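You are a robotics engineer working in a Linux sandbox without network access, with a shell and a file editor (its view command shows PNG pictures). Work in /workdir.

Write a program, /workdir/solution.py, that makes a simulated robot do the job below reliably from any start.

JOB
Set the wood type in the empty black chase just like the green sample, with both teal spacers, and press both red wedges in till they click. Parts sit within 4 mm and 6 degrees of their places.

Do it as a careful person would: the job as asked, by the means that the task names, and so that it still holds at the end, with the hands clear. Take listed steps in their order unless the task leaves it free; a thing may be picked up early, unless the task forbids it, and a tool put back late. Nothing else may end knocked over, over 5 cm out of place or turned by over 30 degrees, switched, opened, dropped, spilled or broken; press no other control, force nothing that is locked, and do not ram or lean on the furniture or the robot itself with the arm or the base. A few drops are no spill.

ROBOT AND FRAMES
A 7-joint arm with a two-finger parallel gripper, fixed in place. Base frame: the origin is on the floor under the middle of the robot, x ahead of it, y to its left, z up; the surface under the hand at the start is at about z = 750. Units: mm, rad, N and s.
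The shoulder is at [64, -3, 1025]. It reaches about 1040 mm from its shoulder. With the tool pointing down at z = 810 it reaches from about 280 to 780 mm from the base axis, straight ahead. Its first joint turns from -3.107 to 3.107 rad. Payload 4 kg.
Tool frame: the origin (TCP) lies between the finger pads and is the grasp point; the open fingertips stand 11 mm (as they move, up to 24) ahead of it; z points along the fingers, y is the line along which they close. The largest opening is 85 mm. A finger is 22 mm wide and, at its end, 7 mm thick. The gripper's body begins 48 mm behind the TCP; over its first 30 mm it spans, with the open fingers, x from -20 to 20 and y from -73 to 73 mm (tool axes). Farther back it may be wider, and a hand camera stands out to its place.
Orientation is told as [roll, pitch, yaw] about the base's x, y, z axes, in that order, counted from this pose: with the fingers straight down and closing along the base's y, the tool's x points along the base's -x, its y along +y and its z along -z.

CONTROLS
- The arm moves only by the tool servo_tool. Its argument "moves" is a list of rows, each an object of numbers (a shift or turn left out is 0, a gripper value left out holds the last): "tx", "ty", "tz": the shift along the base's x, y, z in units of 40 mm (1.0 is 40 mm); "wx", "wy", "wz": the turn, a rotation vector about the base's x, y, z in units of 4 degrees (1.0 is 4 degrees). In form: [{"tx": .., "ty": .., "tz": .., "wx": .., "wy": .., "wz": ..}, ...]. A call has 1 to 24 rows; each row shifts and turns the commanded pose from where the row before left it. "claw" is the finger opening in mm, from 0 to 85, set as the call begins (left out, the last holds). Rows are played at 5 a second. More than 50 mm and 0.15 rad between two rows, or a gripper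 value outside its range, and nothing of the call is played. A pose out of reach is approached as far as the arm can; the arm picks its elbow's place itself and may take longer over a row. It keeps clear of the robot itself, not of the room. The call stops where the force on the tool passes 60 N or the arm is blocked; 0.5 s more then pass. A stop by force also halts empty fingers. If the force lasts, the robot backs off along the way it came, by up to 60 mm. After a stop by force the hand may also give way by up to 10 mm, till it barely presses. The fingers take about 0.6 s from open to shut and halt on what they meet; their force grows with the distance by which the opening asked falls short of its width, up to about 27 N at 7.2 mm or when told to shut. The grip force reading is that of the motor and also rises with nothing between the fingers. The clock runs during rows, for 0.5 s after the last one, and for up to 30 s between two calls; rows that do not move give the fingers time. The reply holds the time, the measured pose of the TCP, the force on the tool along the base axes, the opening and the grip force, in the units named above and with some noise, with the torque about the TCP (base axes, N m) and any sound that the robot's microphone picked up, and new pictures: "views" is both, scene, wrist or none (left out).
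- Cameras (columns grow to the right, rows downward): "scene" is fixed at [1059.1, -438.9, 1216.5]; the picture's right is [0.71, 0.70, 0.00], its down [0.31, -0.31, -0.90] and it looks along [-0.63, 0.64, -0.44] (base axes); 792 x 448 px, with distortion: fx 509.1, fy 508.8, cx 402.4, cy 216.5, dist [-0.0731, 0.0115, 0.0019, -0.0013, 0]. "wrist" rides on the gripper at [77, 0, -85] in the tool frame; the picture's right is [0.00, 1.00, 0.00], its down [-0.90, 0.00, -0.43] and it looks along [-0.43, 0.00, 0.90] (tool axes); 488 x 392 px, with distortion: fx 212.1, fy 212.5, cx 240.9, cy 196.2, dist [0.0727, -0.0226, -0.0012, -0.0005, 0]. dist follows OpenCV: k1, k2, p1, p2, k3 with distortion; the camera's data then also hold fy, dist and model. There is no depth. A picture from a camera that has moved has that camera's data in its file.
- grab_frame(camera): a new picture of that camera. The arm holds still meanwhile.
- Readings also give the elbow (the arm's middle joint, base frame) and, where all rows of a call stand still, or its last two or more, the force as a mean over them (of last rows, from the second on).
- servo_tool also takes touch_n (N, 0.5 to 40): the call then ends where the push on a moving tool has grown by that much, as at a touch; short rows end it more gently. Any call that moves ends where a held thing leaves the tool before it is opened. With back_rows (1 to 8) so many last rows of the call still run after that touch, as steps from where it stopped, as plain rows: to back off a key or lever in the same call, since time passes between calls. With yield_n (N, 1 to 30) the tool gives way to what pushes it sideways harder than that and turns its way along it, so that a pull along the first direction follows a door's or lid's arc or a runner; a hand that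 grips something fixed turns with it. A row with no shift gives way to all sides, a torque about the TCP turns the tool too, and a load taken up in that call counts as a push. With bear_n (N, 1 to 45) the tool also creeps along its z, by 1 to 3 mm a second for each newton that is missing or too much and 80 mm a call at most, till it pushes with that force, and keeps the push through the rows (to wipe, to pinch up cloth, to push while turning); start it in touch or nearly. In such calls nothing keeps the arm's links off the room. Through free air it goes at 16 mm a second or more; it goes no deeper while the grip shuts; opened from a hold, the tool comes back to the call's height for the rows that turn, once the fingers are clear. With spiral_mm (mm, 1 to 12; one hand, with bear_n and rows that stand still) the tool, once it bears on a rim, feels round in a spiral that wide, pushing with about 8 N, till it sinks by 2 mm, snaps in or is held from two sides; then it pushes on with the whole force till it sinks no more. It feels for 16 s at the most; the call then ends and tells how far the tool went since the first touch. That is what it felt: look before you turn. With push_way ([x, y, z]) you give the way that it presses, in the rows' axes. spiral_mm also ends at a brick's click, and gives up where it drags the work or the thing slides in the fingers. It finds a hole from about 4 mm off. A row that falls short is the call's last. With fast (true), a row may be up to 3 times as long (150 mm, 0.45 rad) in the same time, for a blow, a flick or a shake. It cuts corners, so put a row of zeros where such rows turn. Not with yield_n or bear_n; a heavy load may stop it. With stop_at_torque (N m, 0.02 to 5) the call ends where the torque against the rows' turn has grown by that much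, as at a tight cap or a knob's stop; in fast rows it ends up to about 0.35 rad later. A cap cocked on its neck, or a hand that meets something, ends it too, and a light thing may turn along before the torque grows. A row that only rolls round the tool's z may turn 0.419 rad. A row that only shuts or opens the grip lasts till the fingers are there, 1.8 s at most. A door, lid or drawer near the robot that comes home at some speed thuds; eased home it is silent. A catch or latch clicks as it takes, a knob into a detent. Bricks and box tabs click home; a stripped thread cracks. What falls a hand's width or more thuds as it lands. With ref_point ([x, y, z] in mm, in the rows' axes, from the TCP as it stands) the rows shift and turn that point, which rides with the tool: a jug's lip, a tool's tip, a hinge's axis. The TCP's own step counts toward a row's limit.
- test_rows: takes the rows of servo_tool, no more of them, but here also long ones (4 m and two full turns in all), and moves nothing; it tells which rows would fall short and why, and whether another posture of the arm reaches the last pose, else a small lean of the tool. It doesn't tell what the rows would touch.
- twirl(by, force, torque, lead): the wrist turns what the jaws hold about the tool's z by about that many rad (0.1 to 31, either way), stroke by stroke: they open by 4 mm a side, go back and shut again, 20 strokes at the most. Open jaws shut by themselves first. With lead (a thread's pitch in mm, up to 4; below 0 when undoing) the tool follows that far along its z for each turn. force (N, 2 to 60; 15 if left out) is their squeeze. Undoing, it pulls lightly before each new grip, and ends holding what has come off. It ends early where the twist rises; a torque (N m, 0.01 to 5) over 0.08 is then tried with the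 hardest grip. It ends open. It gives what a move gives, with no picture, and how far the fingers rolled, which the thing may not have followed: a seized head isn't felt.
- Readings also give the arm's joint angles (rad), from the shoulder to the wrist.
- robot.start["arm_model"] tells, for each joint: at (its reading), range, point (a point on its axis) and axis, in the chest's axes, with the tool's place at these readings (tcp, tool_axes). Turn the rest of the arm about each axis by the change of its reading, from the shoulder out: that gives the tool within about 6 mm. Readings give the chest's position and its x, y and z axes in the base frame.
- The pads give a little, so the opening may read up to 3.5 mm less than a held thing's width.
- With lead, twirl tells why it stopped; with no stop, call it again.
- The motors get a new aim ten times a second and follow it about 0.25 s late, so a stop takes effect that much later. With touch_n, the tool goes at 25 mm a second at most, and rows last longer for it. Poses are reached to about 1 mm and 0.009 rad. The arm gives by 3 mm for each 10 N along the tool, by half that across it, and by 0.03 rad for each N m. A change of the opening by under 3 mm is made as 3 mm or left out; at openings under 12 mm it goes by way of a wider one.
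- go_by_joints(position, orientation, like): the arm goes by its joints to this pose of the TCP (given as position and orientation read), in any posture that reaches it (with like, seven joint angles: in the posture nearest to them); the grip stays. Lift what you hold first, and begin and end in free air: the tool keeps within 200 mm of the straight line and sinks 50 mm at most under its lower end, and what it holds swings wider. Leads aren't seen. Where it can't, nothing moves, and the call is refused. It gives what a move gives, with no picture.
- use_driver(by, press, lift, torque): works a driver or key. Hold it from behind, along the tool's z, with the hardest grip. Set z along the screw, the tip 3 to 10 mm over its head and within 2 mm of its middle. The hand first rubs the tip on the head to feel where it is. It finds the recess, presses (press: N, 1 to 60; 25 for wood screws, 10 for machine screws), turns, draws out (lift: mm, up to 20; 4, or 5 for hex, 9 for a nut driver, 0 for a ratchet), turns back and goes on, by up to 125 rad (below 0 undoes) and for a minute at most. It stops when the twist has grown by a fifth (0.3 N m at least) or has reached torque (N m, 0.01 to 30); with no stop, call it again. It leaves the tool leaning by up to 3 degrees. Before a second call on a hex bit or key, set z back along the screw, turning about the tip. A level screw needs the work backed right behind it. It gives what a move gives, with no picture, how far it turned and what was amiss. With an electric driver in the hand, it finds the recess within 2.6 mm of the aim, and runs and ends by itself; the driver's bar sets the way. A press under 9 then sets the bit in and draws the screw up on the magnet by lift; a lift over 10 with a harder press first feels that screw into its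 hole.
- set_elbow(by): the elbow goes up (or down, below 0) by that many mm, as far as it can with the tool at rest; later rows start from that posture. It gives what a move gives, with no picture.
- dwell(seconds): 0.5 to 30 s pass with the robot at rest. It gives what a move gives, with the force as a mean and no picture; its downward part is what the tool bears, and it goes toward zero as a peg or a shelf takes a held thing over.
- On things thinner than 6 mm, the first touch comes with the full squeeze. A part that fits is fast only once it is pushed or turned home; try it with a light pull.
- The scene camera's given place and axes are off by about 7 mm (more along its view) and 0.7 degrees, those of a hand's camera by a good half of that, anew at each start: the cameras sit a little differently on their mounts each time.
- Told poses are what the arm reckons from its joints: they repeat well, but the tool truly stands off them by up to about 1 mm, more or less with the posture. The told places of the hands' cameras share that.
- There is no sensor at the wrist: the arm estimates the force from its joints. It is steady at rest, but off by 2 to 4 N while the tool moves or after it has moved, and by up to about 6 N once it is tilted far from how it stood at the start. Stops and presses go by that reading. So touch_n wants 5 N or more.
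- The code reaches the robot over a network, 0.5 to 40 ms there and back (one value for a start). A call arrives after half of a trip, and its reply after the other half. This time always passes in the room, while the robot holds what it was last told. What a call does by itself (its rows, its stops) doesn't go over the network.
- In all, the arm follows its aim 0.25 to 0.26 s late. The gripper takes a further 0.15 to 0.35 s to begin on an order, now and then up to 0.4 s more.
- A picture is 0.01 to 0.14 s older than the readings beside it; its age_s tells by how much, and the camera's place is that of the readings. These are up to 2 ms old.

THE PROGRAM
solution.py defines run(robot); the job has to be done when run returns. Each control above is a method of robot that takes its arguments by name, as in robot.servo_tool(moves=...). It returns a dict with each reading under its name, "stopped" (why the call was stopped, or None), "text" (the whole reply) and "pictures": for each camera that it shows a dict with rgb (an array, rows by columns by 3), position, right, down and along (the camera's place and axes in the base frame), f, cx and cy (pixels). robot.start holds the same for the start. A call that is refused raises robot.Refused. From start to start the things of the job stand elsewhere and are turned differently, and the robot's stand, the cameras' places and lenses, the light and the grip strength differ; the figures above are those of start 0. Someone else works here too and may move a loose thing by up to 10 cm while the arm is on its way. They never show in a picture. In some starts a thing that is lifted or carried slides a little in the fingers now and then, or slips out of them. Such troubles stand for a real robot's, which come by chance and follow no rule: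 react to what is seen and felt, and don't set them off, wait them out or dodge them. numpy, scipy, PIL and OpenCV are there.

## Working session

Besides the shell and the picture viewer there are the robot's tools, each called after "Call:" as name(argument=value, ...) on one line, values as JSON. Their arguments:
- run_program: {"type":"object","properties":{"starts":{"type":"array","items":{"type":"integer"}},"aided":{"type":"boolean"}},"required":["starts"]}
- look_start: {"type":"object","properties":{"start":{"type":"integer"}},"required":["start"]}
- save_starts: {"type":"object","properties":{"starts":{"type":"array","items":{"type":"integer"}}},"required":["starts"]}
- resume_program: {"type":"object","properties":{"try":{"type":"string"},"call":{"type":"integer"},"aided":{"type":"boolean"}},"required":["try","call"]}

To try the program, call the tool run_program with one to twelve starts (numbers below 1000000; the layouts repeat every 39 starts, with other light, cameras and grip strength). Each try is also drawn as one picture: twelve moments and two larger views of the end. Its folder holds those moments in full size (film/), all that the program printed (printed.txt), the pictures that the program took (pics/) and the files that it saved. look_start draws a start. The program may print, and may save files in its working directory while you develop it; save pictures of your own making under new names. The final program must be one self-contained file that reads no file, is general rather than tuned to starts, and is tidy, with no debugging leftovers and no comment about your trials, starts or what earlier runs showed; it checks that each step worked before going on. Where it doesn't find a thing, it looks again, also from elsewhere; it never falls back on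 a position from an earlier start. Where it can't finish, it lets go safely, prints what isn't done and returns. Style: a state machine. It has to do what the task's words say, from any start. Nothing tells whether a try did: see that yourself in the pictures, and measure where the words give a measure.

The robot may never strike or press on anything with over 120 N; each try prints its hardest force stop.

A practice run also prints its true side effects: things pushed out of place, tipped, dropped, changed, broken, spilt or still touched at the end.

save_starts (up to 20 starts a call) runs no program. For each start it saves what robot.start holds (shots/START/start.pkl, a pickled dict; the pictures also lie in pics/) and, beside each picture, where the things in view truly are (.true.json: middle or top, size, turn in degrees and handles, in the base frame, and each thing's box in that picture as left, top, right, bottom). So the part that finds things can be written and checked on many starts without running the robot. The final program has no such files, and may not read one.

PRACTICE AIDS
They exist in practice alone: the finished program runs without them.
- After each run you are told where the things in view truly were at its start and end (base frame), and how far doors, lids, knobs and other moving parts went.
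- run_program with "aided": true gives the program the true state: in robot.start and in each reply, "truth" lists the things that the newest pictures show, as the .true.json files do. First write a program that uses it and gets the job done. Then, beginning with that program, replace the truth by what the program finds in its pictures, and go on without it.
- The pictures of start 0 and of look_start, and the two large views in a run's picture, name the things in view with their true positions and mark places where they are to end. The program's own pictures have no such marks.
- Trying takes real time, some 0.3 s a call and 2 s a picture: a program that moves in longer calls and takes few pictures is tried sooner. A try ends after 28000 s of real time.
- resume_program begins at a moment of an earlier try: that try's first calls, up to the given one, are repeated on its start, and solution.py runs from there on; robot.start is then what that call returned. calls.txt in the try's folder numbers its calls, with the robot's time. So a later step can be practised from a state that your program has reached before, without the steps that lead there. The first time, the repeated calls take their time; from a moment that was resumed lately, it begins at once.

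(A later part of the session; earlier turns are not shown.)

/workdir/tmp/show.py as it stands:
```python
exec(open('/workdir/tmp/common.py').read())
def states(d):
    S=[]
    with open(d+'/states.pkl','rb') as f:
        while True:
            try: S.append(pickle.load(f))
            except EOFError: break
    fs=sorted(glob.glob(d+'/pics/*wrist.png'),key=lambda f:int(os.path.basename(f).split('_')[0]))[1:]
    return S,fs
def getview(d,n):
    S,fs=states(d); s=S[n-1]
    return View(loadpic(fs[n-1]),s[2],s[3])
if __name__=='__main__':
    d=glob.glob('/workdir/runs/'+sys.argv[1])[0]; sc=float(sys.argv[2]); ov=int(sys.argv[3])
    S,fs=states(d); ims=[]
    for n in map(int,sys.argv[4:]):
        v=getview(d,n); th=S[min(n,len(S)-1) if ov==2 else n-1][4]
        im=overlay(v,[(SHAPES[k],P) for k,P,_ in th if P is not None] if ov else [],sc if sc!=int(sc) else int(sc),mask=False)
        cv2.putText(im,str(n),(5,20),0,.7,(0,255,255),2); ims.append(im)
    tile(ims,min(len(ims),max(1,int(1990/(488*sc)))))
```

Call:
run_program(starts=[80,82,84,87])

```text
start 80: the program ran to its end; ended at 1449 s after 694 calls; force stops 0; side effects: none; picture: runs/017_start80/film.png
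truly, at the start (base frame, mm): black chase middle [574.0, 278.0, 758.0], turned -63.0 degrees; letter d block middle [486.0, 422.0, 762.0], turned -34.0 degrees; letter g block middle [361.0, 368.0, 762.0], turned -29.0 degrees; letter s block middle [285.0, 518.0, 762.0], turned -111.0 degrees; letter a block middle [300.0, 388.0, 762.0], turned -132.0 degrees; letter n block middle [194.0, 613.0, 762.0], turned 4.0 degrees; letter e block middle [415.0, 237.0, 762.0], turned 170.0 degrees; letter r block middle [206.0, 436.0, 762.0], turned -152.0 degrees; spacing block middle [845.0, 156.0, 760.0], turned 130.0 degrees; spacing stick middle [713.0, -26.0, 760.0], turned 108.0 degrees; red wedge middle [475.0, 194.0, 756.0], turned 145.0 degrees; red wedge middle [750.0, 136.0, 756.0], turned -173.0 degrees; wooden paste brush middle [558.0, 502.0, 758.0], turned -43.0 degrees; red flat brush middle [724.0, 357.0, 758.0], turned -41.0 degrees; grey cover board middle [668.0, 527.0, 754.0], turned -42.0 degrees
truly, at the end (base frame, mm): black chase middle [576.0, 279.0, 758.0], turned -64.0 degrees; letter d block middle [582.0, 299.0, 767.0], turned -64.0 degrees; letter g block middle [620.0, 222.0, 767.0], turned -64.0 degrees; letter s block middle [548.0, 368.0, 767.0], turned -64.0 degrees; letter a block middle [606.0, 249.0, 767.0], turned -64.0 degrees; letter n block middle [559.0, 344.0, 767.0], turned 116.0 degrees; letter e block middle [571.0, 321.0, 767.0], turned -64.0 degrees; letter r block middle [593.0, 275.0, 767.0], turned -64.0 degrees; spacing block middle [630.0, 200.0, 765.0], turned 116.0 degrees; spacing stick middle [563.0, 272.0, 765.0], turned -64.0 degrees; red wedge middle [527.0, 316.0, 767.0], turned 117.0 degrees; red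 wedge middle [575.0, 217.0, 767.0], turned -64.0 degrees; red flat brush middle [724.0, 357.0, 758.0], turned -41.0 degrees; wooden paste brush middle [558.0, 502.0, 758.0], turned -43.0 degrees; cream cover board middle [788.0, 417.0, 754.0], turned -42.0 degrees; green paint dish middle [884.0, 319.0, 762.0], turned -45.0 degrees
truly, parts that move: right table drawer slides from 0 (shut) to 320 (open) mm: 0 at the start, 0 to 0 on the way, 0 at the end; left table drawer slides from 0 (shut) to 320 (open) mm: 0 at the start, 0 to 0 on the way, 0 at the end
carry: forced drop
carry: forced drop
carry: forced drop
carry: forced drop
carry: forced drop
carry: forced drop
insert: the wedge met something on its way in
insert: the wedge met something on its way in
insert: the wedge met something on its way in
insert: the wedge met something on its way in
insert: the wedge met something on its way in
insert: the wedge met something on its way in
carry: forced drop
Done.

start 82: the program ran to its end; ended at 1151 s after 530 calls; force stops 0; side effects: none; picture: runs/017_start82/film.png
truly, at the start (base frame, mm): black chase middle [491.0, 314.0, 758.0], turned 170.0 degrees; letter d block middle [401.0, 519.0, 762.0], turned 128.0 degrees; letter g block middle [382.0, 449.0, 762.0], turned -60.0 degrees; letter s block middle [327.0, 392.0, 762.0], turned 89.0 degrees; letter a block middle [279.0, 571.0, 762.0], turned -178.0 degrees; letter n block middle [190.0, 624.0, 762.0], turned -16.0 degrees; letter e block middle [331.0, 652.0, 764.0], turned 119.0 degrees; letter r block middle [240.0, 396.0, 762.0], turned -51.0 degrees; spacing block middle [664.0, 213.0, 760.0], turned 178.0 degrees; spacing stick middle [693.0, -11.0,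 760.0], turned -67.0 degrees; red wedge middle [771.0, 149.0, 756.0], turned 45.0 degrees; red wedge middle [611.0, 150.0, 756.0], turned 44.0 degrees; wooden paste brush middle [558.0, 502.0, 758.0], turned -43.0 degrees; left table drawer middle [373.0, 515.0, 658.0], slid to 0.0 (shut 0.0, open 320.0)
truly, at the end (base frame, mm): black chase middle [491.0, 314.0, 758.0], turned 170.0 degrees; letter d block middle [505.0, 297.0, 767.0], turned 170.0 degrees; letter g block middle [420.0, 313.0, 767.0], turned 170.0 degrees; letter s block middle [581.0, 283.0, 767.0], turned 170.0 degrees; letter a block middle [450.0, 308.0, 767.0], turned 170.0 degrees; letter n block middle [554.0, 288.0, 767.0], turned -10.0 degrees; letter e block middle [529.0, 293.0, 767.0], turned 170.0 degrees; letter r block middle [479.0, 302.0, 767.0], turned 170.0 degrees; spacing block middle [396.0, 317.0, 765.0], turned 170.0 degrees; spacing stick middle [494.0, 328.0, 765.0], turned -10.0 degrees; red wedge middle [442.0, 352.0, 767.0], turned 170.0 degrees; red wedge middle [551.0, 332.0, 767.0], turned -10.0 degrees; wooden paste brush middle [558.0, 502.0, 758.0], turned -43.0 degrees; left table drawer middle [373.0, 515.0, 658.0], slid to 0.0 (shut 0.0, open 320.0); grey cover board middle [668.0, 527.0, 754.0], turned -42.0 degrees; paste dish middle [558.0, 615.0, 762.0], turned -45.0 degrees
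truly, parts that move: left table drawer slides from 0 (shut) to 320 (open) mm: 0 at the start, 0 to 0 on the way, 0 at the end; right table drawer slides from 0 (shut) to 320 (open) mm: 0 at the start, 0 to 0 on the way, 0 at the end
grip: the fingers met something beside the S
carry: forced drop
carry: forced drop
grip: the jaws did not get the R
carry: forced drop
carry: forced drop
carry: forced drop
carry: forced drop
carry: forced drop
carry: forced drop
Done.

start 84: the program ran to its end; ended at 809 s after 353 calls; force stops 0; side effects: ty s on the floor; picture: runs/017_start84/film.png
truly, at the start (base frame, mm): black chase middle [609.0, 264.0, 758.0], turned -23.0 degrees; letter d block middle [460.0, 466.0, 762.0], turned -15.0 degrees; letter g block middle [290.0, 518.0, 762.0], turned 91.0 degrees; letter s block middle [485.0, 204.0, 762.0], turned -156.0 degrees; letter a block middle [254.0, 423.0, 762.0], turned -175.0 degrees; letter n block middle [461.0, 376.0, 762.0], turned -47.0 degrees; letter e block middle [349.0, 469.0, 762.0], turned -165.0 degrees; letter r block middle [531.0, 121.0, 762.0], turned -170.0 degrees; spacing block middle [656.0, -52.0, 760.0], turned -128.0 degrees; spacing stick middle [731.0, -59.0, 760.0], turned -53.0 degrees; red wedge middle [771.0, 103.0, 756.0], turned -116.0 degrees; red wedge middle [713.0, 130.0, 756.0], turned 69.0 degrees; blue glued book block middle [172.0, 610.0, 786.0], turned 48.0 degrees; rust glued book block middle [169.0, 608.0, 762.0], turned 45.0 degrees; rubber stamp middle [325.0, 672.0, 789.0], turned -45.0 degrees; bone folder middle [501.0, 573.0, 756.0], turned -37.0 degrees
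truly, at the end (base frame, mm): black chase middle [609.0, 264.0, 758.0], turned -23.0 degrees; letter d block middle [460.0, 466.0, 762.0], turned -15.0 degrees; letter g block middle [290.0, 518.0, 762.0], turned 91.0 degrees; letter s block middle [207.0, 184.0, 12.0], turned 97.0 degrees; letter a block middle [254.0, 423.0, 762.0], turned -175.0 degrees; letter n block middle [461.0, 376.0, 762.0], turned -47.0 degrees; letter e block middle [349.0, 469.0, 762.0], turned -165.0 degrees; letter r block middle [531.0, 121.0, 762.0], turned -170.0 degrees; spacing block middle [656.0, -52.0, 760.0], turned -128.0 degrees; spacing stick middle [731.0, -59.0, 760.0], turned -53.0 degrees; red wedge middle [771.0, 103.0, 756.0], turned -116.0 degrees; red wedge middle [713.0, 130.0, 756.0], turned 69.0 degrees; blue glued book block middle [172.0, 610.0, 786.0], turned 48.0 degrees; rust glued book block middle [169.0, 608.0, 762.0], turned 45.0 degrees; rubber stamp middle [325.0, 672.0, 789.0], turned -45.0 degrees; bone folder middle [501.0, 573.0, 756.0], turned -37.0 degrees
truly, parts that move: right table drawer slides from 0 (shut) to 320 (open) mm: 0 at the start, 0 to 0 on the way, 0 at the end; left table drawer slides from 0 (shut) to 320 (open) mm: 0 at the start, 0 to 0 on the way, 0 at the end
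carry: forced drop
carry: the arm did not get there (stopped in row 18: the held thing left the tool; the commanded pose is now the measured one)
Not done: set the S, set the N, set the E, set the D, set the R, set the A, set the G, set the block, set the stick, set the wedge, set the wedge, press a wedge home, press a wedge home.

start 87: the program ran to its end; ended at 1650 s after 745 calls; force stops 0; side effects: none; picture: runs/017_start87/film.png
truly, at the start (base frame, mm): black chase middle [532.0, 244.0, 758.0], turned -39.0 degrees; letter d block middle [356.0, 433.0, 762.0], turned 126.0 degrees; letter g block middle [173.0, 439.0, 762.0], turned 62.0 degrees; letter s block middle [524.0, 387.0, 762.0], turned 57.0 degrees; letter a block middle [249.0, 387.0, 762.0], turned 112.0 degrees; letter n block middle [372.0, 321.0, 762.0], turned -131.0 degrees; letter e block middle [440.0, 449.0, 762.0], turned 162.0 degrees; letter r block middle [412.0, 366.0, 762.0], turned -74.0 degrees; spacing block middle [699.0, 120.0, 760.0], turned -6.0 degrees; spacing stick middle [711.0, -114.0, 760.0], turned 144.0 degrees; red wedge middle [638.0, 58.0, 756.0], turned -103.0 degrees; red wedge middle [717.0, 211.0, 756.0], turned -165.0 degrees; wooden paste brush middle [558.0, 431.0, 758.0], turned -43.0 degrees; red flat brush middle [724.0, 286.0, 758.0], turned -41.0 degrees
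truly, at the end (base frame, mm): black chase middle [532.0, 244.0, 758.0], turned -39.0 degrees; letter d block middle [528.0, 265.0, 767.0], turned -38.0 degrees; letter g block middle [596.0, 211.0, 767.0], turned -38.0 degrees; letter s block middle [468.0, 313.0, 767.0], turned -39.0 degrees; letter a block middle [572.0, 230.0, 767.0], turned -38.0 degrees; letter n block middle [489.0, 296.0, 767.0], turned -39.0 degrees; letter e block middle [509.0, 280.0, 767.0], turned -39.0 degrees; letter r block middle [549.0, 248.0, 767.0], turned -38.0 degrees; spacing block middle [614.0, 196.0, 765.0], turned 142.0 degrees; spacing stick middle [522.0, 231.0, 774.0], turned 141.0 degrees; red wedge middle [638.0, 58.0, 756.0], turned -103.0 degrees; red wedge middle [717.0, 211.0, 756.0], turned -165.0 degrees; wooden paste brush middle [558.0, 431.0, 758.0], turned -43.0 degrees; grey cover board middle [668.0, 456.0, 754.0], turned -42.0 degrees; paste dish middle [558.0, 545.0, 762.0], turned -45.0 degrees; red flat brush middle [724.0, 286.0, 758.0], turned -41.0 degrees
truly, parts that move: right table drawer slides from 0 (shut) to 320 (open) mm: 0 at the start, 0 to 0 on the way, 0 at the end; journal front cover turns from 90 (shut) to 0 (open) degrees: 88.7 at the start, 88.7 to 88.7 on the way, 88.7 at the end; cream journal page turns from 89 (shut) to 5 (open) degrees: 88.9 at the start, 88.9 to 88.9 on the way, 88.9 at the end
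carry: forced drop
carry: forced drop
carry: forced drop
carry: forced drop
carry: forced drop
carry: forced drop
carry: forced drop
carry: the arm did not get there (stopped in row 14: the held thing left the tool; the commanded pose is now the measured one)
plan_step: there is no way to take the stick
plan_step: there is no way to take the stick
plan_step: there is no way to take the stick
plan_step: there is no way to take the stick
plan_step: there is no way to take the stick
plan_step: there is no way to take the stick
plan_step: there is no way to take the stick
plan_step: there is no way to take the stick
Not done: set the stick, set the wedge, set the wedge, press a wedge home, press a wedge home.
```

```bash
cd /workdir; grep -v "^snap\|^ hunt\|^spot" runs/017_start84/debug.txt | sed -n 1,90p | cut -c1-220
```

```text
== survey None
== calibrate None
mount [1.1 1.3 -4.7 -0.3 0.4 0.1] [610.2 262.5 750.0 -0.0 0.0 -23.5]
== take_stock None
== read_sample None
row {'S': np.float64(-92.4), 'N': np.float64(-65.1), 'E': np.float64(-39.2), 'D': np.float64(-15.4), 'R': np.float64(11.9), 'A': np.float64(41.3), 'G': np.float64(72.1), 'block': np.float64(95.9)}
== choose None
== locate S
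measure S 1 flat sup 0.95 0.99 191 worst 0.95 col 1.00 d [-0.2 -0.2 -0.1 0.0 -0.0 -0.7]
== plan_step S
measure S 1 flat sup 0.95 0.99 191 worst 0.95 col 1.00 d [-0.0 -0.0 0.0 0.0 0.0 0.0]
measure S 1 flat sup 0.67 0.70 191 worst 0.66 col 0.97 d [0.0 -0.1 0.0 0.0 -0.0 -0.1]
ends S [(0.948, 191), (0.67, 191)]
plan 0.00 True 58.00 [0.0 0.0 34.0 0.0 0.0 0.0] [530.4 312.8 755.0 -0.0 0.0 -23.5]
== approach S
measure S 2 flat sup 0.91 0.90 430 worst 0.86 col 1.00 d [0.2 0.0 0.0 -0.0 -0.0 0.4]
== grip S
grip 42.00 [0.3 -0.1 -0.2 0.4 0.3 -0.2] [-1.7 -1.4 1.6]
== carry S
TROUBLE forced drop
== recover S
== seek S
measure S 4 flat sup 0.79 0.76 804 worst 0.61 col 1.00 d [0.5 0.0 -0.1 -0.0 -0.9 0.4]
== plan_step S
measure S 4 flat sup 0.79 0.76 804 worst 0.61 col 1.00 d [-0.0 0.0 0.0 -0.0 -0.0 -0.0]
measure S 4 flat sup 0.81 0.79 818 worst 0.72 col 1.00 d [0.1 -0.0 0.1 -0.1 0.0 -0.0]
ends S [(0.794, 804), (0.809, 818)]
plan -1.80 False 39.00 [-24.8 0.0 11.5 69.3 -69.3 -69.3] [345.4 362.8 761.9 0.0 90.0 0.0]
== approach S
measure S 5 flat sup 0.81 0.79 1043 worst 0.73 col 1.00 d [0.0 0.0 -0.0 0.1 -0.0 -0.0]
== grip S
grip 23.20 [0.3 -0.1 -0.8 -0.4 0.1 -0.1] [-1.5 1.0 -0.7]
== carry S
== inspect S
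in_hand S 0.62 1.00 211 [-1.0 1.1 -0.8 -0.2 -0.2 -0.3]
== set_down S
REPLY stopped in row 14: the force on the tool changed by as much as was asked; the commanded pose now lies on the row's line, as far along as the tool got None t 181.00 [355.3 363.9 787.1] 23.20
set_down [-1.2 0.2 -0.4 -0.4 -0.2 0.0] None [-0.8 -0.2 0.3]
== choose S
== review S
chase 0.94 608 [0.0 -0.0 0.2 0.0 0.1 -0.0]
== choose S
== locate S
measure S 1 FREE sup 0.73 0.90 241 worst 0.90 col 1.00 d [2.2 -0.5 0.6 0.2 -3.6 -0.6]
== plan_step S
measure S 1 FREE sup 0.72 0.90 241 worst 0.90 col 1.00 d [-0.0 -0.1 -0.0 -0.0 0.1 -0.4]
measure S 1 FREE sup 0.67 0.90 241 worst 0.90 col 1.00 d [-0.1 0.0 0.0 0.0 0.1 -0.2]
ends S [(0.896, 241), (0.9, 241)]
plan -1.81 False 58.00 [15.1 0.0 24.9 0.0 49.9 0.0] [356.9 362.8 750.0 0.0 0.0 -30.0]
== approach S
measure S 2 flat sup 0.72 0.67 424 worst 0.60 col 1.00 d [2.1 0.1 -0.5 0.0 -3.7 0.9]
== grip S
grip 42.00 [-0.2 0.1 -1.0 0.2 0.1 0.2] [1.1 -0.6 0.2]
== carry S
REPLY stopped in row 18: the held thing left the tool; the commanded pose is now the measured one None t 212.30 [369.8 358.1 812.3] 0.00
TROUBLE the arm did not get there (stopped in row 18: the held thing left the tool; the commanded pose is now the measured one)
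== recover S
REPLY None thud, thud t 213.40 [369.7 358.1 812.3] 0.00
== seek S
== survey S
== take_stock S
== choose S
== review S
chase 0.93 586 [0.2 0.2 0.2 0.0 -0.0 0.0]
== choose S
== locate S
measure S 1 flat sup 0.10 0.09 189 worst 0.10 col 0.00 d [0.9 3.9 0.0 0.0 0.0 -4.0]
== seek S
== survey S
== take_stock S
== choose S
== locate S
measure S 1 flat sup 0.12 0.12 191 worst 0.12 col 0.00 d [0.8 0.2 0.0 -0.0 0.0 4.5]
== seek S
== survey S
== take_stock S
== choose S
== locate S
measure S 1 flat sup 0.13 0.13 189 worst 0.13 col 0.00 d [-1.9 1.2 -0.0 -0.0 -0.0 -11.9]
== seek S
== survey S
== take_stock S
== choose S
== locate S
measure S 1 flat sup 0.16 0.15 189 worst 0.16 col 0.00 d [1.6 4.9 -0.0 -0.0 0.0 -4.1]
== seek S
== survey S
== take_stock S
== choose S
== locate S
```

View /workdir/runs/017_start84/film.png

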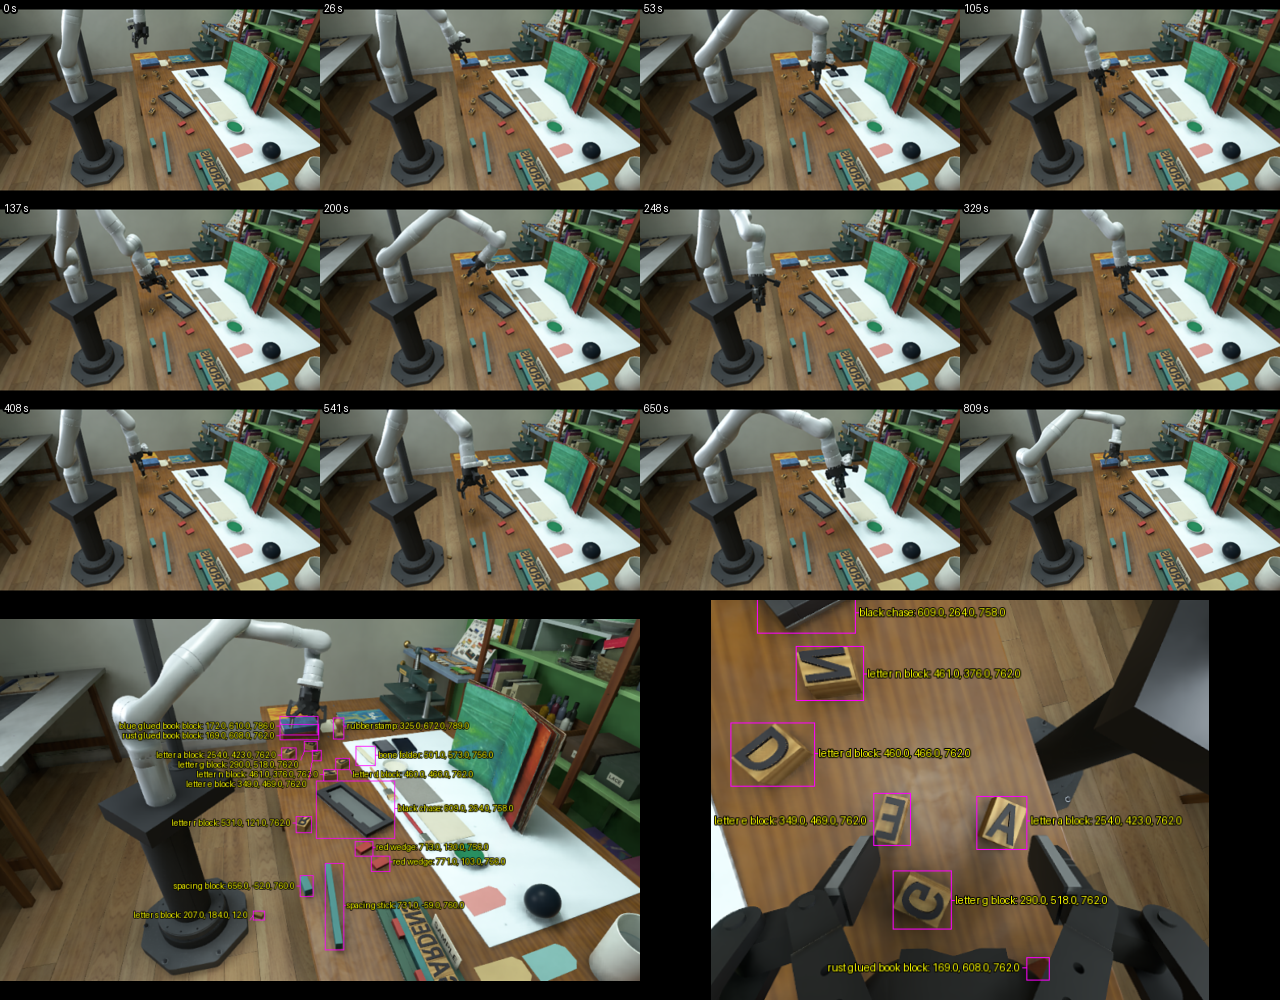

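```bash
cd /workdir; grep -n "^snap\|^==\|^ hunt" runs/017_start84/debug.txt | sed -n 22,75p | cut -c1-150; python tmp/show.py 017_start84 1 0 20 21 22 23 25 27 28 29
```

```text
37:== choose None
38:== locate S
39:snap 18 cpu 43.92
42:== plan_step S
47:== approach S
48:snap 19 cpu 46.45
50:== grip S
52:== carry S
54:== recover S
55:== seek S
56:snap 20 cpu 47.15
57:snap 21 cpu 47.19
58:snap 22 cpu 47.23
59:snap 23 cpu 47.27
60: hunt 0.87 worth 0.39 sup 0.63 looks 1.00 [538.6 291.7 766.5] [-1.0 0.0 0.0] 0.43 -143.62
61: hunt 0.87 worth 0.38 sup 0.62 looks 1.00 [538.6 291.7 766.4] [1.0 -0.0 -0.0] 0.47 74.90
62: hunt 0.79 worth 0.38 sup 0.62 looks 1.00 [538.6 291.7 766.4] [1.0 -0.0 -0.0] 0.46 87.42
63: hunt 0.79 worth 0.43 sup 0.74 looks 1.00 [541.2 289.7 766.4] [-1.0 -0.0 0.0] 2.44 -50.73
64: hunt 0.79 worth 0.39 sup 0.63 looks 1.00 [538.6 291.7 766.5] [-1.0 0.0 -0.0] 0.34 -124.92
65: hunt 0.78 worth 0.45 sup 0.76 looks 1.00 [541.0 290.0 766.5] [1.0 0.0 0.0] 1.02 123.09
66: hunt 0.73 worth 0.39 sup 0.64 looks 1.00 [538.6 291.8 766.5] [-1.0 0.0 0.0] 0.49 -153.10
67: hunt 0.73 worth 0.38 sup 0.61 looks 1.00 [538.7 291.7 766.4] [-1.0 0.0 -0.0] 0.54 -86.07
68: hunt 0.73 worth 0.37 sup 0.61 looks 1.00 [538.6 291.7 766.4] [1.0 -0.0 -0.0] 0.48 93.12
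69: hunt 0.72 worth 0.38 sup 0.62 looks 1.00 [538.6 291.7 766.4] [1.0 -0.0 -0.0] 0.46 69.84
70: hunt 0.64 worth 0.36 sup 0.59 looks 1.00 [538.9 291.3 766.3] [-1.0 0.0 -0.0] 3.05 -51.21
71: hunt 0.62 worth 0.38 sup 0.62 looks 1.00 [538.6 291.7 766.4] [1.0 -0.0 -0.0] 0.63 102.06
73:== plan_step S
78:== approach S
79:snap 24 cpu 69.79
81:== grip S
83:== carry S
84:== inspect S
85:snap 25 cpu 71.27
87:== set_down S
90:== choose S
91:== review S
92:snap 26 cpu 72.03
94:== choose S
95:== locate S
96:snap 27 cpu 72.33
100:== plan_step S
105:== approach S
106:snap 28 cpu 75.64
108:== grip S
110:== carry S
113:== recover S
115:== seek S
116:snap 29 cpu 76.27
117:snap 30 cpu 76.31
118:snap 31 cpu 76.36
119:snap 32 cpu 76.41
120: hunt 0.21 worth 0.04 sup 0.24 looks 1.00 [273.9 289.3 789.4] [-0.0 1.0 -0.0] 6.69 -145.94
121: hunt 0.21 worth 0.02 sup 0.18 looks 0.88 [272.6 260.7 774.4] [1.0 -0.0 -0.0] 25.54 -109.09
122: hunt 0.21 worth 0.03 sup 0.21 looks 1.00 [264.3 282.3 785.3] [-0.0 -1.0 -0.0] 34.86 41.20
```

View /workdir/tmp/a.png

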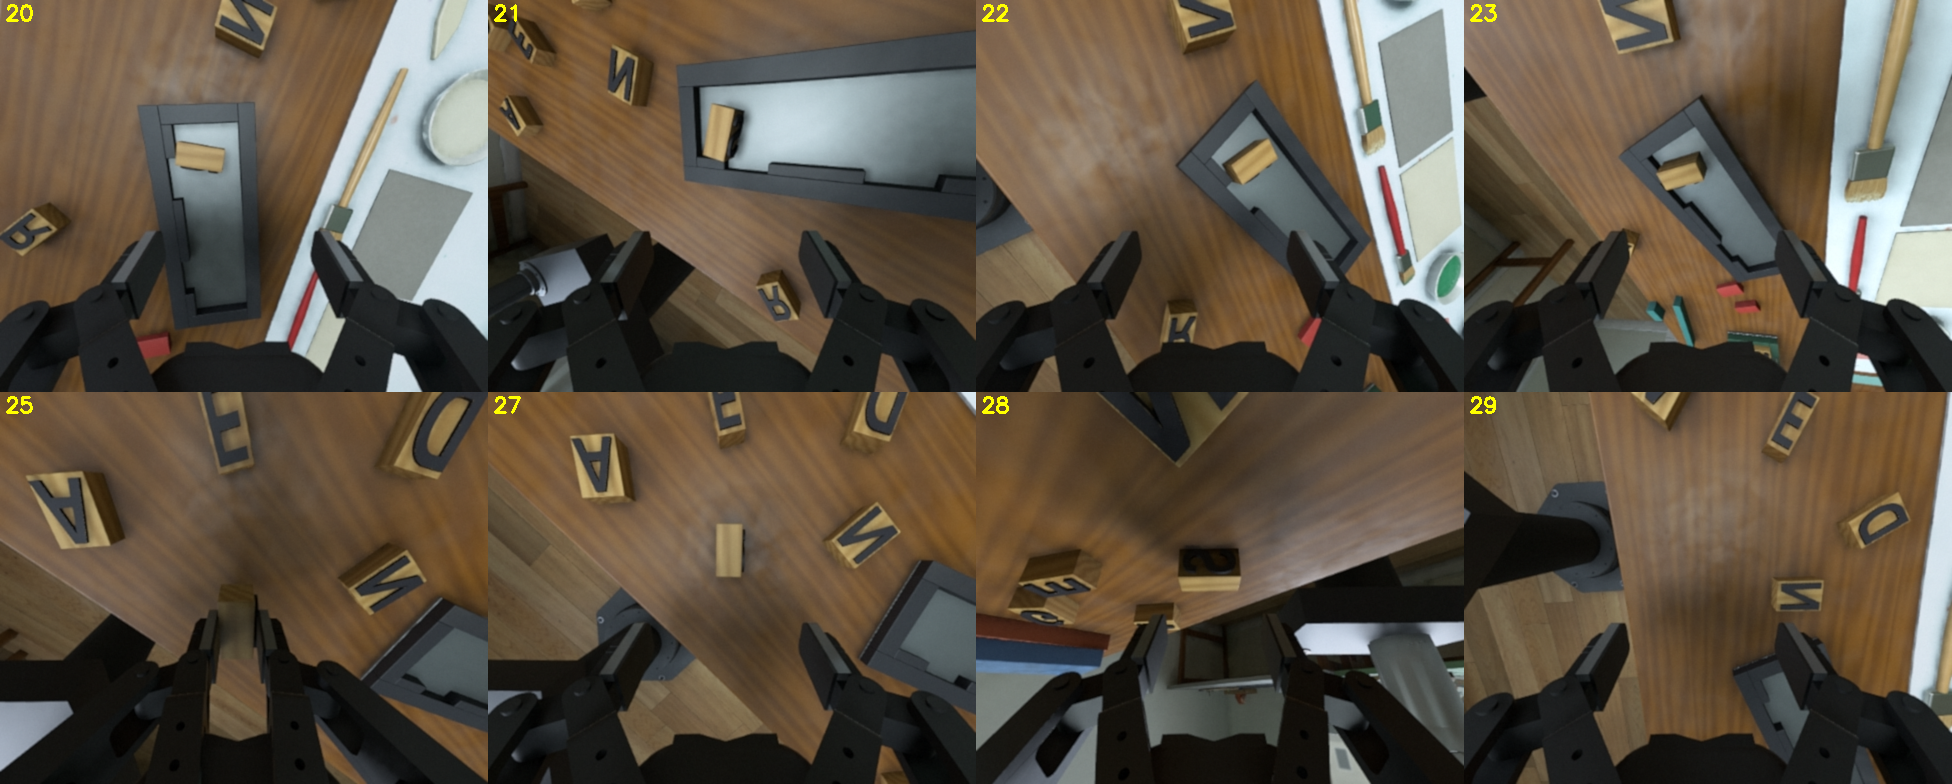

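```bash
cd /workdir; n=$(grep -n "== locate stick" runs/017_start87/debug.txt | head -1 | cut -d: -f1); tail -n +$n runs/017_start87/debug.txt | grep -v "^ hunt\|^spot" | head -130 | cut -c1-200
```

```text
== locate stick
snap 145 cpu 276.15
measure stick 1 flat sup 1.00 1.00 165 worst 1.00 col 1.00 d [-0.5 -0.7 0.0 -0.0 0.0 -0.1]
== plan_step stick
plan 0.12 True 29.80 [-8.0 0.0 39.2 0.0 0.0 0.0] [525.4 233.5 755.2 -0.0 0.0 141.4]
== approach stick
snap 146 cpu 276.71
measure stick 2 flat sup 0.76 0.77 345 worst 1.00 col 1.00 d [0.2 0.2 0.0 0.0 -0.0 -0.2]
== grip stick
grip 14.10 [0.6 -0.4 -0.9 -0.0 0.4 0.3] [-0.5 -1.4 0.3]
== carry stick
TROUBLE forced drop
== recover stick
== seek stick
snap 147 cpu 277.26
snap 148 cpu 277.30
snap 149 cpu 277.33
snap 150 cpu 277.37
== survey stick
snap 151 cpu 286.79
snap 152 cpu 286.81
snap 153 cpu 286.82
snap 154 cpu 286.84
snap 155 cpu 286.85
snap 156 cpu 286.87
snap 157 cpu 286.89
snap 158 cpu 286.90
snap 159 cpu 286.92
snap 160 cpu 286.94
snap 161 cpu 286.95
snap 162 cpu 286.97
snap 163 cpu 286.99
snap 164 cpu 287.01
snap 165 cpu 287.03
snap 166 cpu 287.05
snap 167 cpu 287.07
snap 168 cpu 287.09
snap 169 cpu 287.11
snap 170 cpu 287.13
== take_stock stick
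== choose stick
== review stick
snap 171 cpu 291.23
chase 0.86 424 [0.4 0.2 0.6 0.0 -0.1 0.1]
chase 0.85 407 [0.0 0.0 -0.0 0.0 0.0 -0.0]
measure S 1 flat sup 0.90 0.94 196 worst 0.91 col 1.00 d [-0.5 -1.1 -0.6 -0.0 0.1 0.0]
seat S 1.38 [-0.5 -1.1 -0.6 -0.0 0.1 0.0]
measure N 1 flat sup 0.93 0.89 247 worst 0.90 col 1.00 d [-0.6 -1.0 -0.6 -0.0 0.1 0.3]
seat N 1.39 [-0.6 -1.0 -0.6 -0.0 0.1 0.3]
measure E 1 flat sup 0.97 0.98 179 worst 0.98 col 1.00 d [-0.3 -0.9 -0.7 -0.0 0.1 0.1]
seat E 1.18 [-0.3 -0.9 -0.7 -0.0 0.1 0.1]
measure D 1 flat sup 0.99 1.00 223 worst 0.99 col 1.00 d [-0.4 -0.9 -0.7 -0.0 0.1 0.3]
seat D 1.34 [-0.4 -0.9 -0.7 -0.0 0.1 0.3]
measure R 1 flat sup 0.98 1.00 214 worst 0.98 col 1.00 d [-0.4 -1.5 -0.8 -0.0 0.1 0.4]
seat R 1.90 [-0.4 -1.5 -0.8 -0.0 0.1 0.4]
measure A 1 flat sup 0.94 0.94 202 worst 0.93 col 1.00 d [-0.3 -0.8 -0.9 -0.0 0.1 0.4]
seat A 1.34 [-0.3 -0.8 -0.9 -0.0 0.1 0.4]
measure G 1 flat sup 0.89 0.94 207 worst 0.93 col 1.00 d [-0.1 -1.3 -0.9 -0.0 0.1 0.7]
seat G 1.73 [-0.1 -1.3 -0.9 -0.0 0.1 0.7]
measure block 1 flat sup 0.98 0.93 84 worst 0.97 col 1.00 d [0.1 -1.2 -0.9 -0.0 0.1 -0.0]
seat block 1.54 [0.1 -1.2 -0.9 -0.0 0.1 -0.0]
== choose stick
== locate stick
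snap 172 cpu 292.70
measure stick 1 flat sup 0.97 1.00 175 worst 1.00 col 1.00 d [-0.5 1.3 0.1 0.0 0.0 0.2]
== plan_step stick
plan 0.02 True 29.80 [-8.0 0.0 39.2 0.0 0.0 0.0] [525.9 233.4 755.8 -0.1 0.0 141.4]
== approach stick
snap 173 cpu 293.02
measure stick 2 flat sup 0.99 1.00 357 worst 1.00 col 1.00 d [0.6 0.1 0.1 -0.0 -0.0 -0.0]
== grip stick
grip 14.10 [0.2 -0.3 -0.7 0.1 0.1 -0.1] [-1.2 -0.6 0.8]
== carry stick
REPLY stopped in row 14: the held thing left the tool; the commanded pose is now the measured one None t 1419.50 [531.7 228.7 863.4] 0.00
TROUBLE the arm did not get there (stopped in row 14: the held thing left the tool; the commanded pose is now the measured one)
== recover stick
== seek stick
snap 174 cpu 293.38
snap 175 cpu 293.40
snap 176 cpu 293.43
snap 177 cpu 293.46
measure stick 4 FREE sup 0.32 0.89 1029 worst 0.70 col 1.00 d [0.0 -0.0 0.0 0.0 0.0 0.0]
== plan_step stick
TROUBLE there is no way to take the stick
== recover stick
== seek stick
snap 178 cpu 302.64
snap 179 cpu 302.67
snap 180 cpu 302.70
snap 181 cpu 302.72
measure stick 4 FREE sup 0.38 0.88 1088 worst 0.69 col 1.00 d [0.0 -0.0 0.0 0.0 -0.0 -0.0]
== plan_step stick
TROUBLE there is no way to take the stick
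== recover stick
== seek stick
snap 182 cpu 312.83
snap 183 cpu 312.85
snap 184 cpu 312.88
snap 185 cpu 312.90
measure stick 4 FREE sup 0.38 0.90 1083 worst 0.69 col 1.00 d [0.0 0.0 -0.0 0.0 -0.0 0.0]
== plan_step stick
TROUBLE there is no way to take the stick
== recover stick
== seek stick
snap 186 cpu 322.75
snap 187 cpu 322.78
snap 188 cpu 322.81
snap 189 cpu 322.85
measure stick 4 FREE sup 0.37 0.91 1085 worst 0.69 col 1.00 d [-0.0 -0.0 0.0 0.0 0.0 0.0]
== plan_step stick
TROUBLE there is no way to take the stick
== recover stick
== seek stick
snap 190 cpu 334.02
snap 191 cpu 334.07
snap 192 cpu 334.11
snap 193 cpu 334.14
measure stick 4 FREE sup 0.35 0.92 1083 worst 0.70 col 1.00 d [0.0 0.0 0.0 0.0 0.0 -0.0]
== plan_step stick
TROUBLE there is no way to take the stick
== recover stick
== seek stick
snap 194 cpu 349.25
snap 195 cpu 349.29
snap 196 cpu 349.33
snap 197 cpu 349.37
measure stick 4 FREE sup 0.38 0.91 1087 worst 0.68 col 1.00 d [-0.0 0.0 0.0 0.0 -0.0 0.0]
== plan_step stick
TROUBLE there is no way to take the stick
== recover stick
```

```bash
cd /workdir; n=$(grep -n "== locate wedge" runs/017_start80/debug.txt | head -1 | cut -d: -f1); tail -n +$n runs/017_start80/debug.txt | grep -v "^ hunt\|^spot" | head -120 | cut -c1-200
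```

```text
== locate wedge
snap 130 cpu 222.36
measure wedge 1 flat sup 0.99 1.00 110 worst 0.99 col 1.00 d [-0.8 -0.1 -0.5 -0.0 0.8 -0.0]
snap 131 cpu 222.71
snap 132 cpu 222.77
measure wedge 3 flat sup 0.94 0.95 396 worst 0.99 col 1.00 d [0.3 0.3 0.1 -0.0 -0.1 0.0]
== plan_step wedge
measure wedge 3 flat sup 0.94 0.95 396 worst 0.99 col 1.00 d [0.0 0.0 0.0 -0.0 -0.0 -0.0]
measure wedge 3 flat sup 0.85 0.90 397 worst 0.80 col 1.00 d [-0.3 0.2 -0.1 0.0 0.1 0.0]
ends wedge [(0.944, 396), (0.846, 397)]
plan -2.81 False 55.74 [0.0 20.8 25.1 -39.0 39.0 83.8] [372.3 410.9 750.0 0.0 0.0 45.0]
== approach wedge
snap 133 cpu 224.75
measure wedge 4 flat sup 0.94 0.94 555 worst 0.94 col 1.00 d [0.0 0.1 0.0 -0.0 -0.0 0.0]
== grip wedge
grip 40.20 [0.7 1.0 -0.2 0.1 0.2 0.0] [0.7 -0.2 0.4]
== carry wedge
TROUBLE forced drop
== recover wedge
== seek wedge
snap 134 cpu 225.66
snap 135 cpu 225.69
snap 136 cpu 225.72
snap 137 cpu 225.76
measure wedge 4 flat sup 0.93 0.94 691 worst 0.83 col 1.00 d [0.0 0.0 0.0 -0.3 0.1 0.6]
== plan_step wedge
measure wedge 4 flat sup 0.93 0.93 691 worst 0.83 col 1.00 d [0.0 -0.0 -0.0 0.0 -0.0 0.0]
measure wedge 4 FREE sup 0.74 0.83 692 worst 0.77 col 1.00 d [-0.0 -1.7 -0.5 -8.0 0.0 0.7]
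ends wedge [(0.928, 691), (0.828, 692)]
plan -3.16 False 55.74 [0.0 20.8 25.1 -39.0 39.0 83.8] [357.3 425.9 750.0 0.0 0.0 45.0]
== approach wedge
snap 138 cpu 242.07
measure wedge 5 flat sup 0.91 0.91 850 worst 0.83 col 1.00 d [0.0 0.2 -0.1 -0.0 0.0 0.0]
== grip wedge
grip 40.20 [-0.6 -0.6 -0.0 0.2 -0.0 0.3] [-0.1 -2.4 1.7]
== carry wedge
== inspect wedge
snap 139 cpu 243.37
in_hand wedge 0.97 0.67 159 [-1.2 0.8 1.0 -0.0 0.3 0.1]
== set_down wedge
set_down [0.8 -0.0 -1.2 -0.2 -0.3 -0.4] None [-0.7 -1.5 0.4]
== choose wedge
== review wedge
snap 140 cpu 243.95
chase 0.77 351 [-0.2 -0.2 0.4 -0.0 -0.1 -0.0]
chase 0.77 351 [-0.0 0.0 0.0 0.0 -0.0 -0.0]
measure S 1 flat sup 0.87 0.87 191 worst 0.87 col 0.94 d [-0.2 -0.8 -0.0 0.0 0.0 0.2]
seat S 0.87 [-0.2 -0.8 -0.0 0.0 0.0 0.2]
measure N 1 flat sup 0.81 0.82 249 worst 0.80 col 0.79 d [-0.6 -0.7 -0.0 0.0 0.0 0.1]
seat N 0.97 [-0.6 -0.7 -0.0 0.0 0.0 0.1]
measure E 1 FREE sup 0.78 0.86 192 worst 0.85 col 0.97 d [-1.0 -0.6 0.1 0.2 0.6 0.0]
seat E 1.20 [-1.0 -0.6 0.1 0.2 0.6 0.0]
measure D 1 flat sup 0.81 0.81 230 worst 0.81 col 0.94 d [-0.5 -0.9 -0.0 0.0 0.0 -0.7]
seat D 1.32 [-0.5 -0.9 -0.0 0.0 0.0 -0.7]
measure R 1 flat sup 0.91 0.90 214 worst 0.92 col 0.99 d [-0.6 -0.7 -0.1 0.0 0.0 -0.2]
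seat R 1.01 [-0.6 -0.7 -0.1 0.0 0.0 -0.2]
measure A 1 flat sup 0.95 0.97 195 worst 0.95 col 1.00 d [-0.4 -0.7 -0.1 0.0 0.0 -0.0]
seat A 0.79 [-0.4 -0.7 -0.1 0.0 0.0 -0.0]
measure G 1 flat sup 0.96 1.00 188 worst 0.95 col 1.00 d [-0.3 -0.7 -0.0 0.0 0.0 -0.2]
seat G 0.81 [-0.3 -0.7 -0.0 0.0 0.0 -0.2]
measure block 1 FREE sup 0.83 1.00 49 worst 1.00 col 1.00 d [-0.1 -0.8 -0.2 -0.1 -0.1 0.1]
seat block 0.89 [-0.1 -0.8 -0.2 -0.1 -0.1 0.1]
measure stick 1 flat sup 0.96 0.97 274 worst 0.96 col 1.00 d [-0.7 -1.9 -0.1 0.0 0.0 0.1]
seat stick 2.15 [-0.7 -1.9 -0.1 0.0 0.0 0.1]
== choose wedge
== locate wedge
snap 141 cpu 246.88
measure wedge 1 flat sup 1.00 0.99 92 worst 1.00 col 1.00 d [-0.3 0.3 -0.0 -0.0 -0.0 0.4]
snap 142 cpu 247.37
snap 143 cpu 247.42
measure wedge 3 flat sup 0.80 0.78 361 worst 0.93 col 1.00 d [0.6 -1.2 0.2 -0.0 -0.0 -0.6]
== plan_step wedge
measure wedge 3 flat sup 0.80 0.78 361 worst 0.93 col 1.00 d [-0.0 -0.0 -0.0 0.0 0.0 0.0]
measure wedge 3 FREE sup 0.43 0.53 549 worst 0.59 col 0.97 d [0.1 1.9 -0.2 6.5 0.5 -0.2]
ends wedge [(0.798, 361), None]
plan 0.00 True 55.74 [0.0 0.0 37.6 -0.0 -0.0 -90.0] [525.4 313.4 755.1 -0.0 0.0 -63.1]
== approach wedge
snap 144 cpu 249.41
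measure wedge 4 flat sup 0.80 0.76 519 worst 0.86 col 1.00 d [0.2 0.1 -0.3 -0.0 -0.0 -0.2]
== grip wedge
grip 40.20 [0.3 -0.3 -0.8 0.1 -0.1 -0.0] [0.5 -0.1 2.8]
== carry wedge
== inspect wedge
snap 145 cpu 250.36
in_hand wedge 0.99 0.45 159 [-0.5 0.5 1.0 0.2 2.5 0.0]
chase 0.83 263 [-0.3 -0.7 -0.2 0.1 -0.1 0.3]
== insert wedge
drop 5.70
REPLY stopped in row 6: the force on the tool changed by as much as was asked; the commanded pose now lies on the row's line, as far along as the tool got None t 1062.70 [520.8 315.9 812.3] 40.20
leg [2.3 -3.6 19.6 -0.1 -8.6 0.1] [-0.2 0.3 -3.1] None [0.3 -1.4 2.4]
TROUBLE the wedge met something on its way in
== recover wedge
== carry wedge
== inspect wedge
snap 146 cpu 251.30
in_hand wedge 0.99 0.45 159 [-0.5 0.3 0.4 0.0 -1.1 -0.2]
chase 0.78 285 [0.3 0.0 0.0 0.0 0.2 -0.1]
== insert wedge
drop 5.14
leg [2.6 -3.6 18.6 0.2 -8.2 -0.0] [-0.3 0.8 -2.1] None [-1.5 -1.6 4.0]
REPLY stopped in row 3: the force on the tool changed by as much as was asked; the commanded pose now lies on the row's line, as far along as the tool got None t 1072.70 [521.6 315.6 812.2] 40.20
leg [2.5 -3.1 18.9 -0.2 -8.3 -0.0] [-3.0 0.6 -2.3] None [-0.6 -1.7 0.9]
TROUBLE the wedge met something on its way in
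== recover wedge
== carry wedge
== inspect wedge
snap 147 cpu 252.27
in_hand wedge 0.99 0.57 159 [-0.6 -0.8 -0.5 0.1 0.0 0.1]
== set_down wedge
REPLY stopped in row 15: the force on the tool changed by as much as was asked; the commanded pose now lies on the row's line, as far along as the tool got None t 1083.50 [372.4 412.9 788.2] 40.20
set_down [0.2 -0.2 -0.2 -0.1 0.2 -0.1] None [-0.6 -1.8 2.3]
== choose wedge
== review wedge
snap 148 cpu 252.86
chase 0.81 380 [0.1 0.8 0.2 0.0 0.0 -0.2]
chase 0.82 378 [-0.0 -0.1 -0.0 0.0 -0.0 0.0]
measure S 1 flat sup 0.96 0.99 174 worst 0.95 col 0.96 d [-0.0 -0.8 -0.1 -0.1 -0.1 0.3]
seat S 0.85 [-0.0 -0.8 -0.1 -0.1 -0.1 0.3]
measure N 1 flat sup 0.90 0.89 211 worst 0.89 col 0.96 d [-0.2 -0.7 -0.1 -0.1 -0.1 0.1]
seat N 0.77 [-0.2 -0.7 -0.1 -0.1 -0.1 0.1]
```

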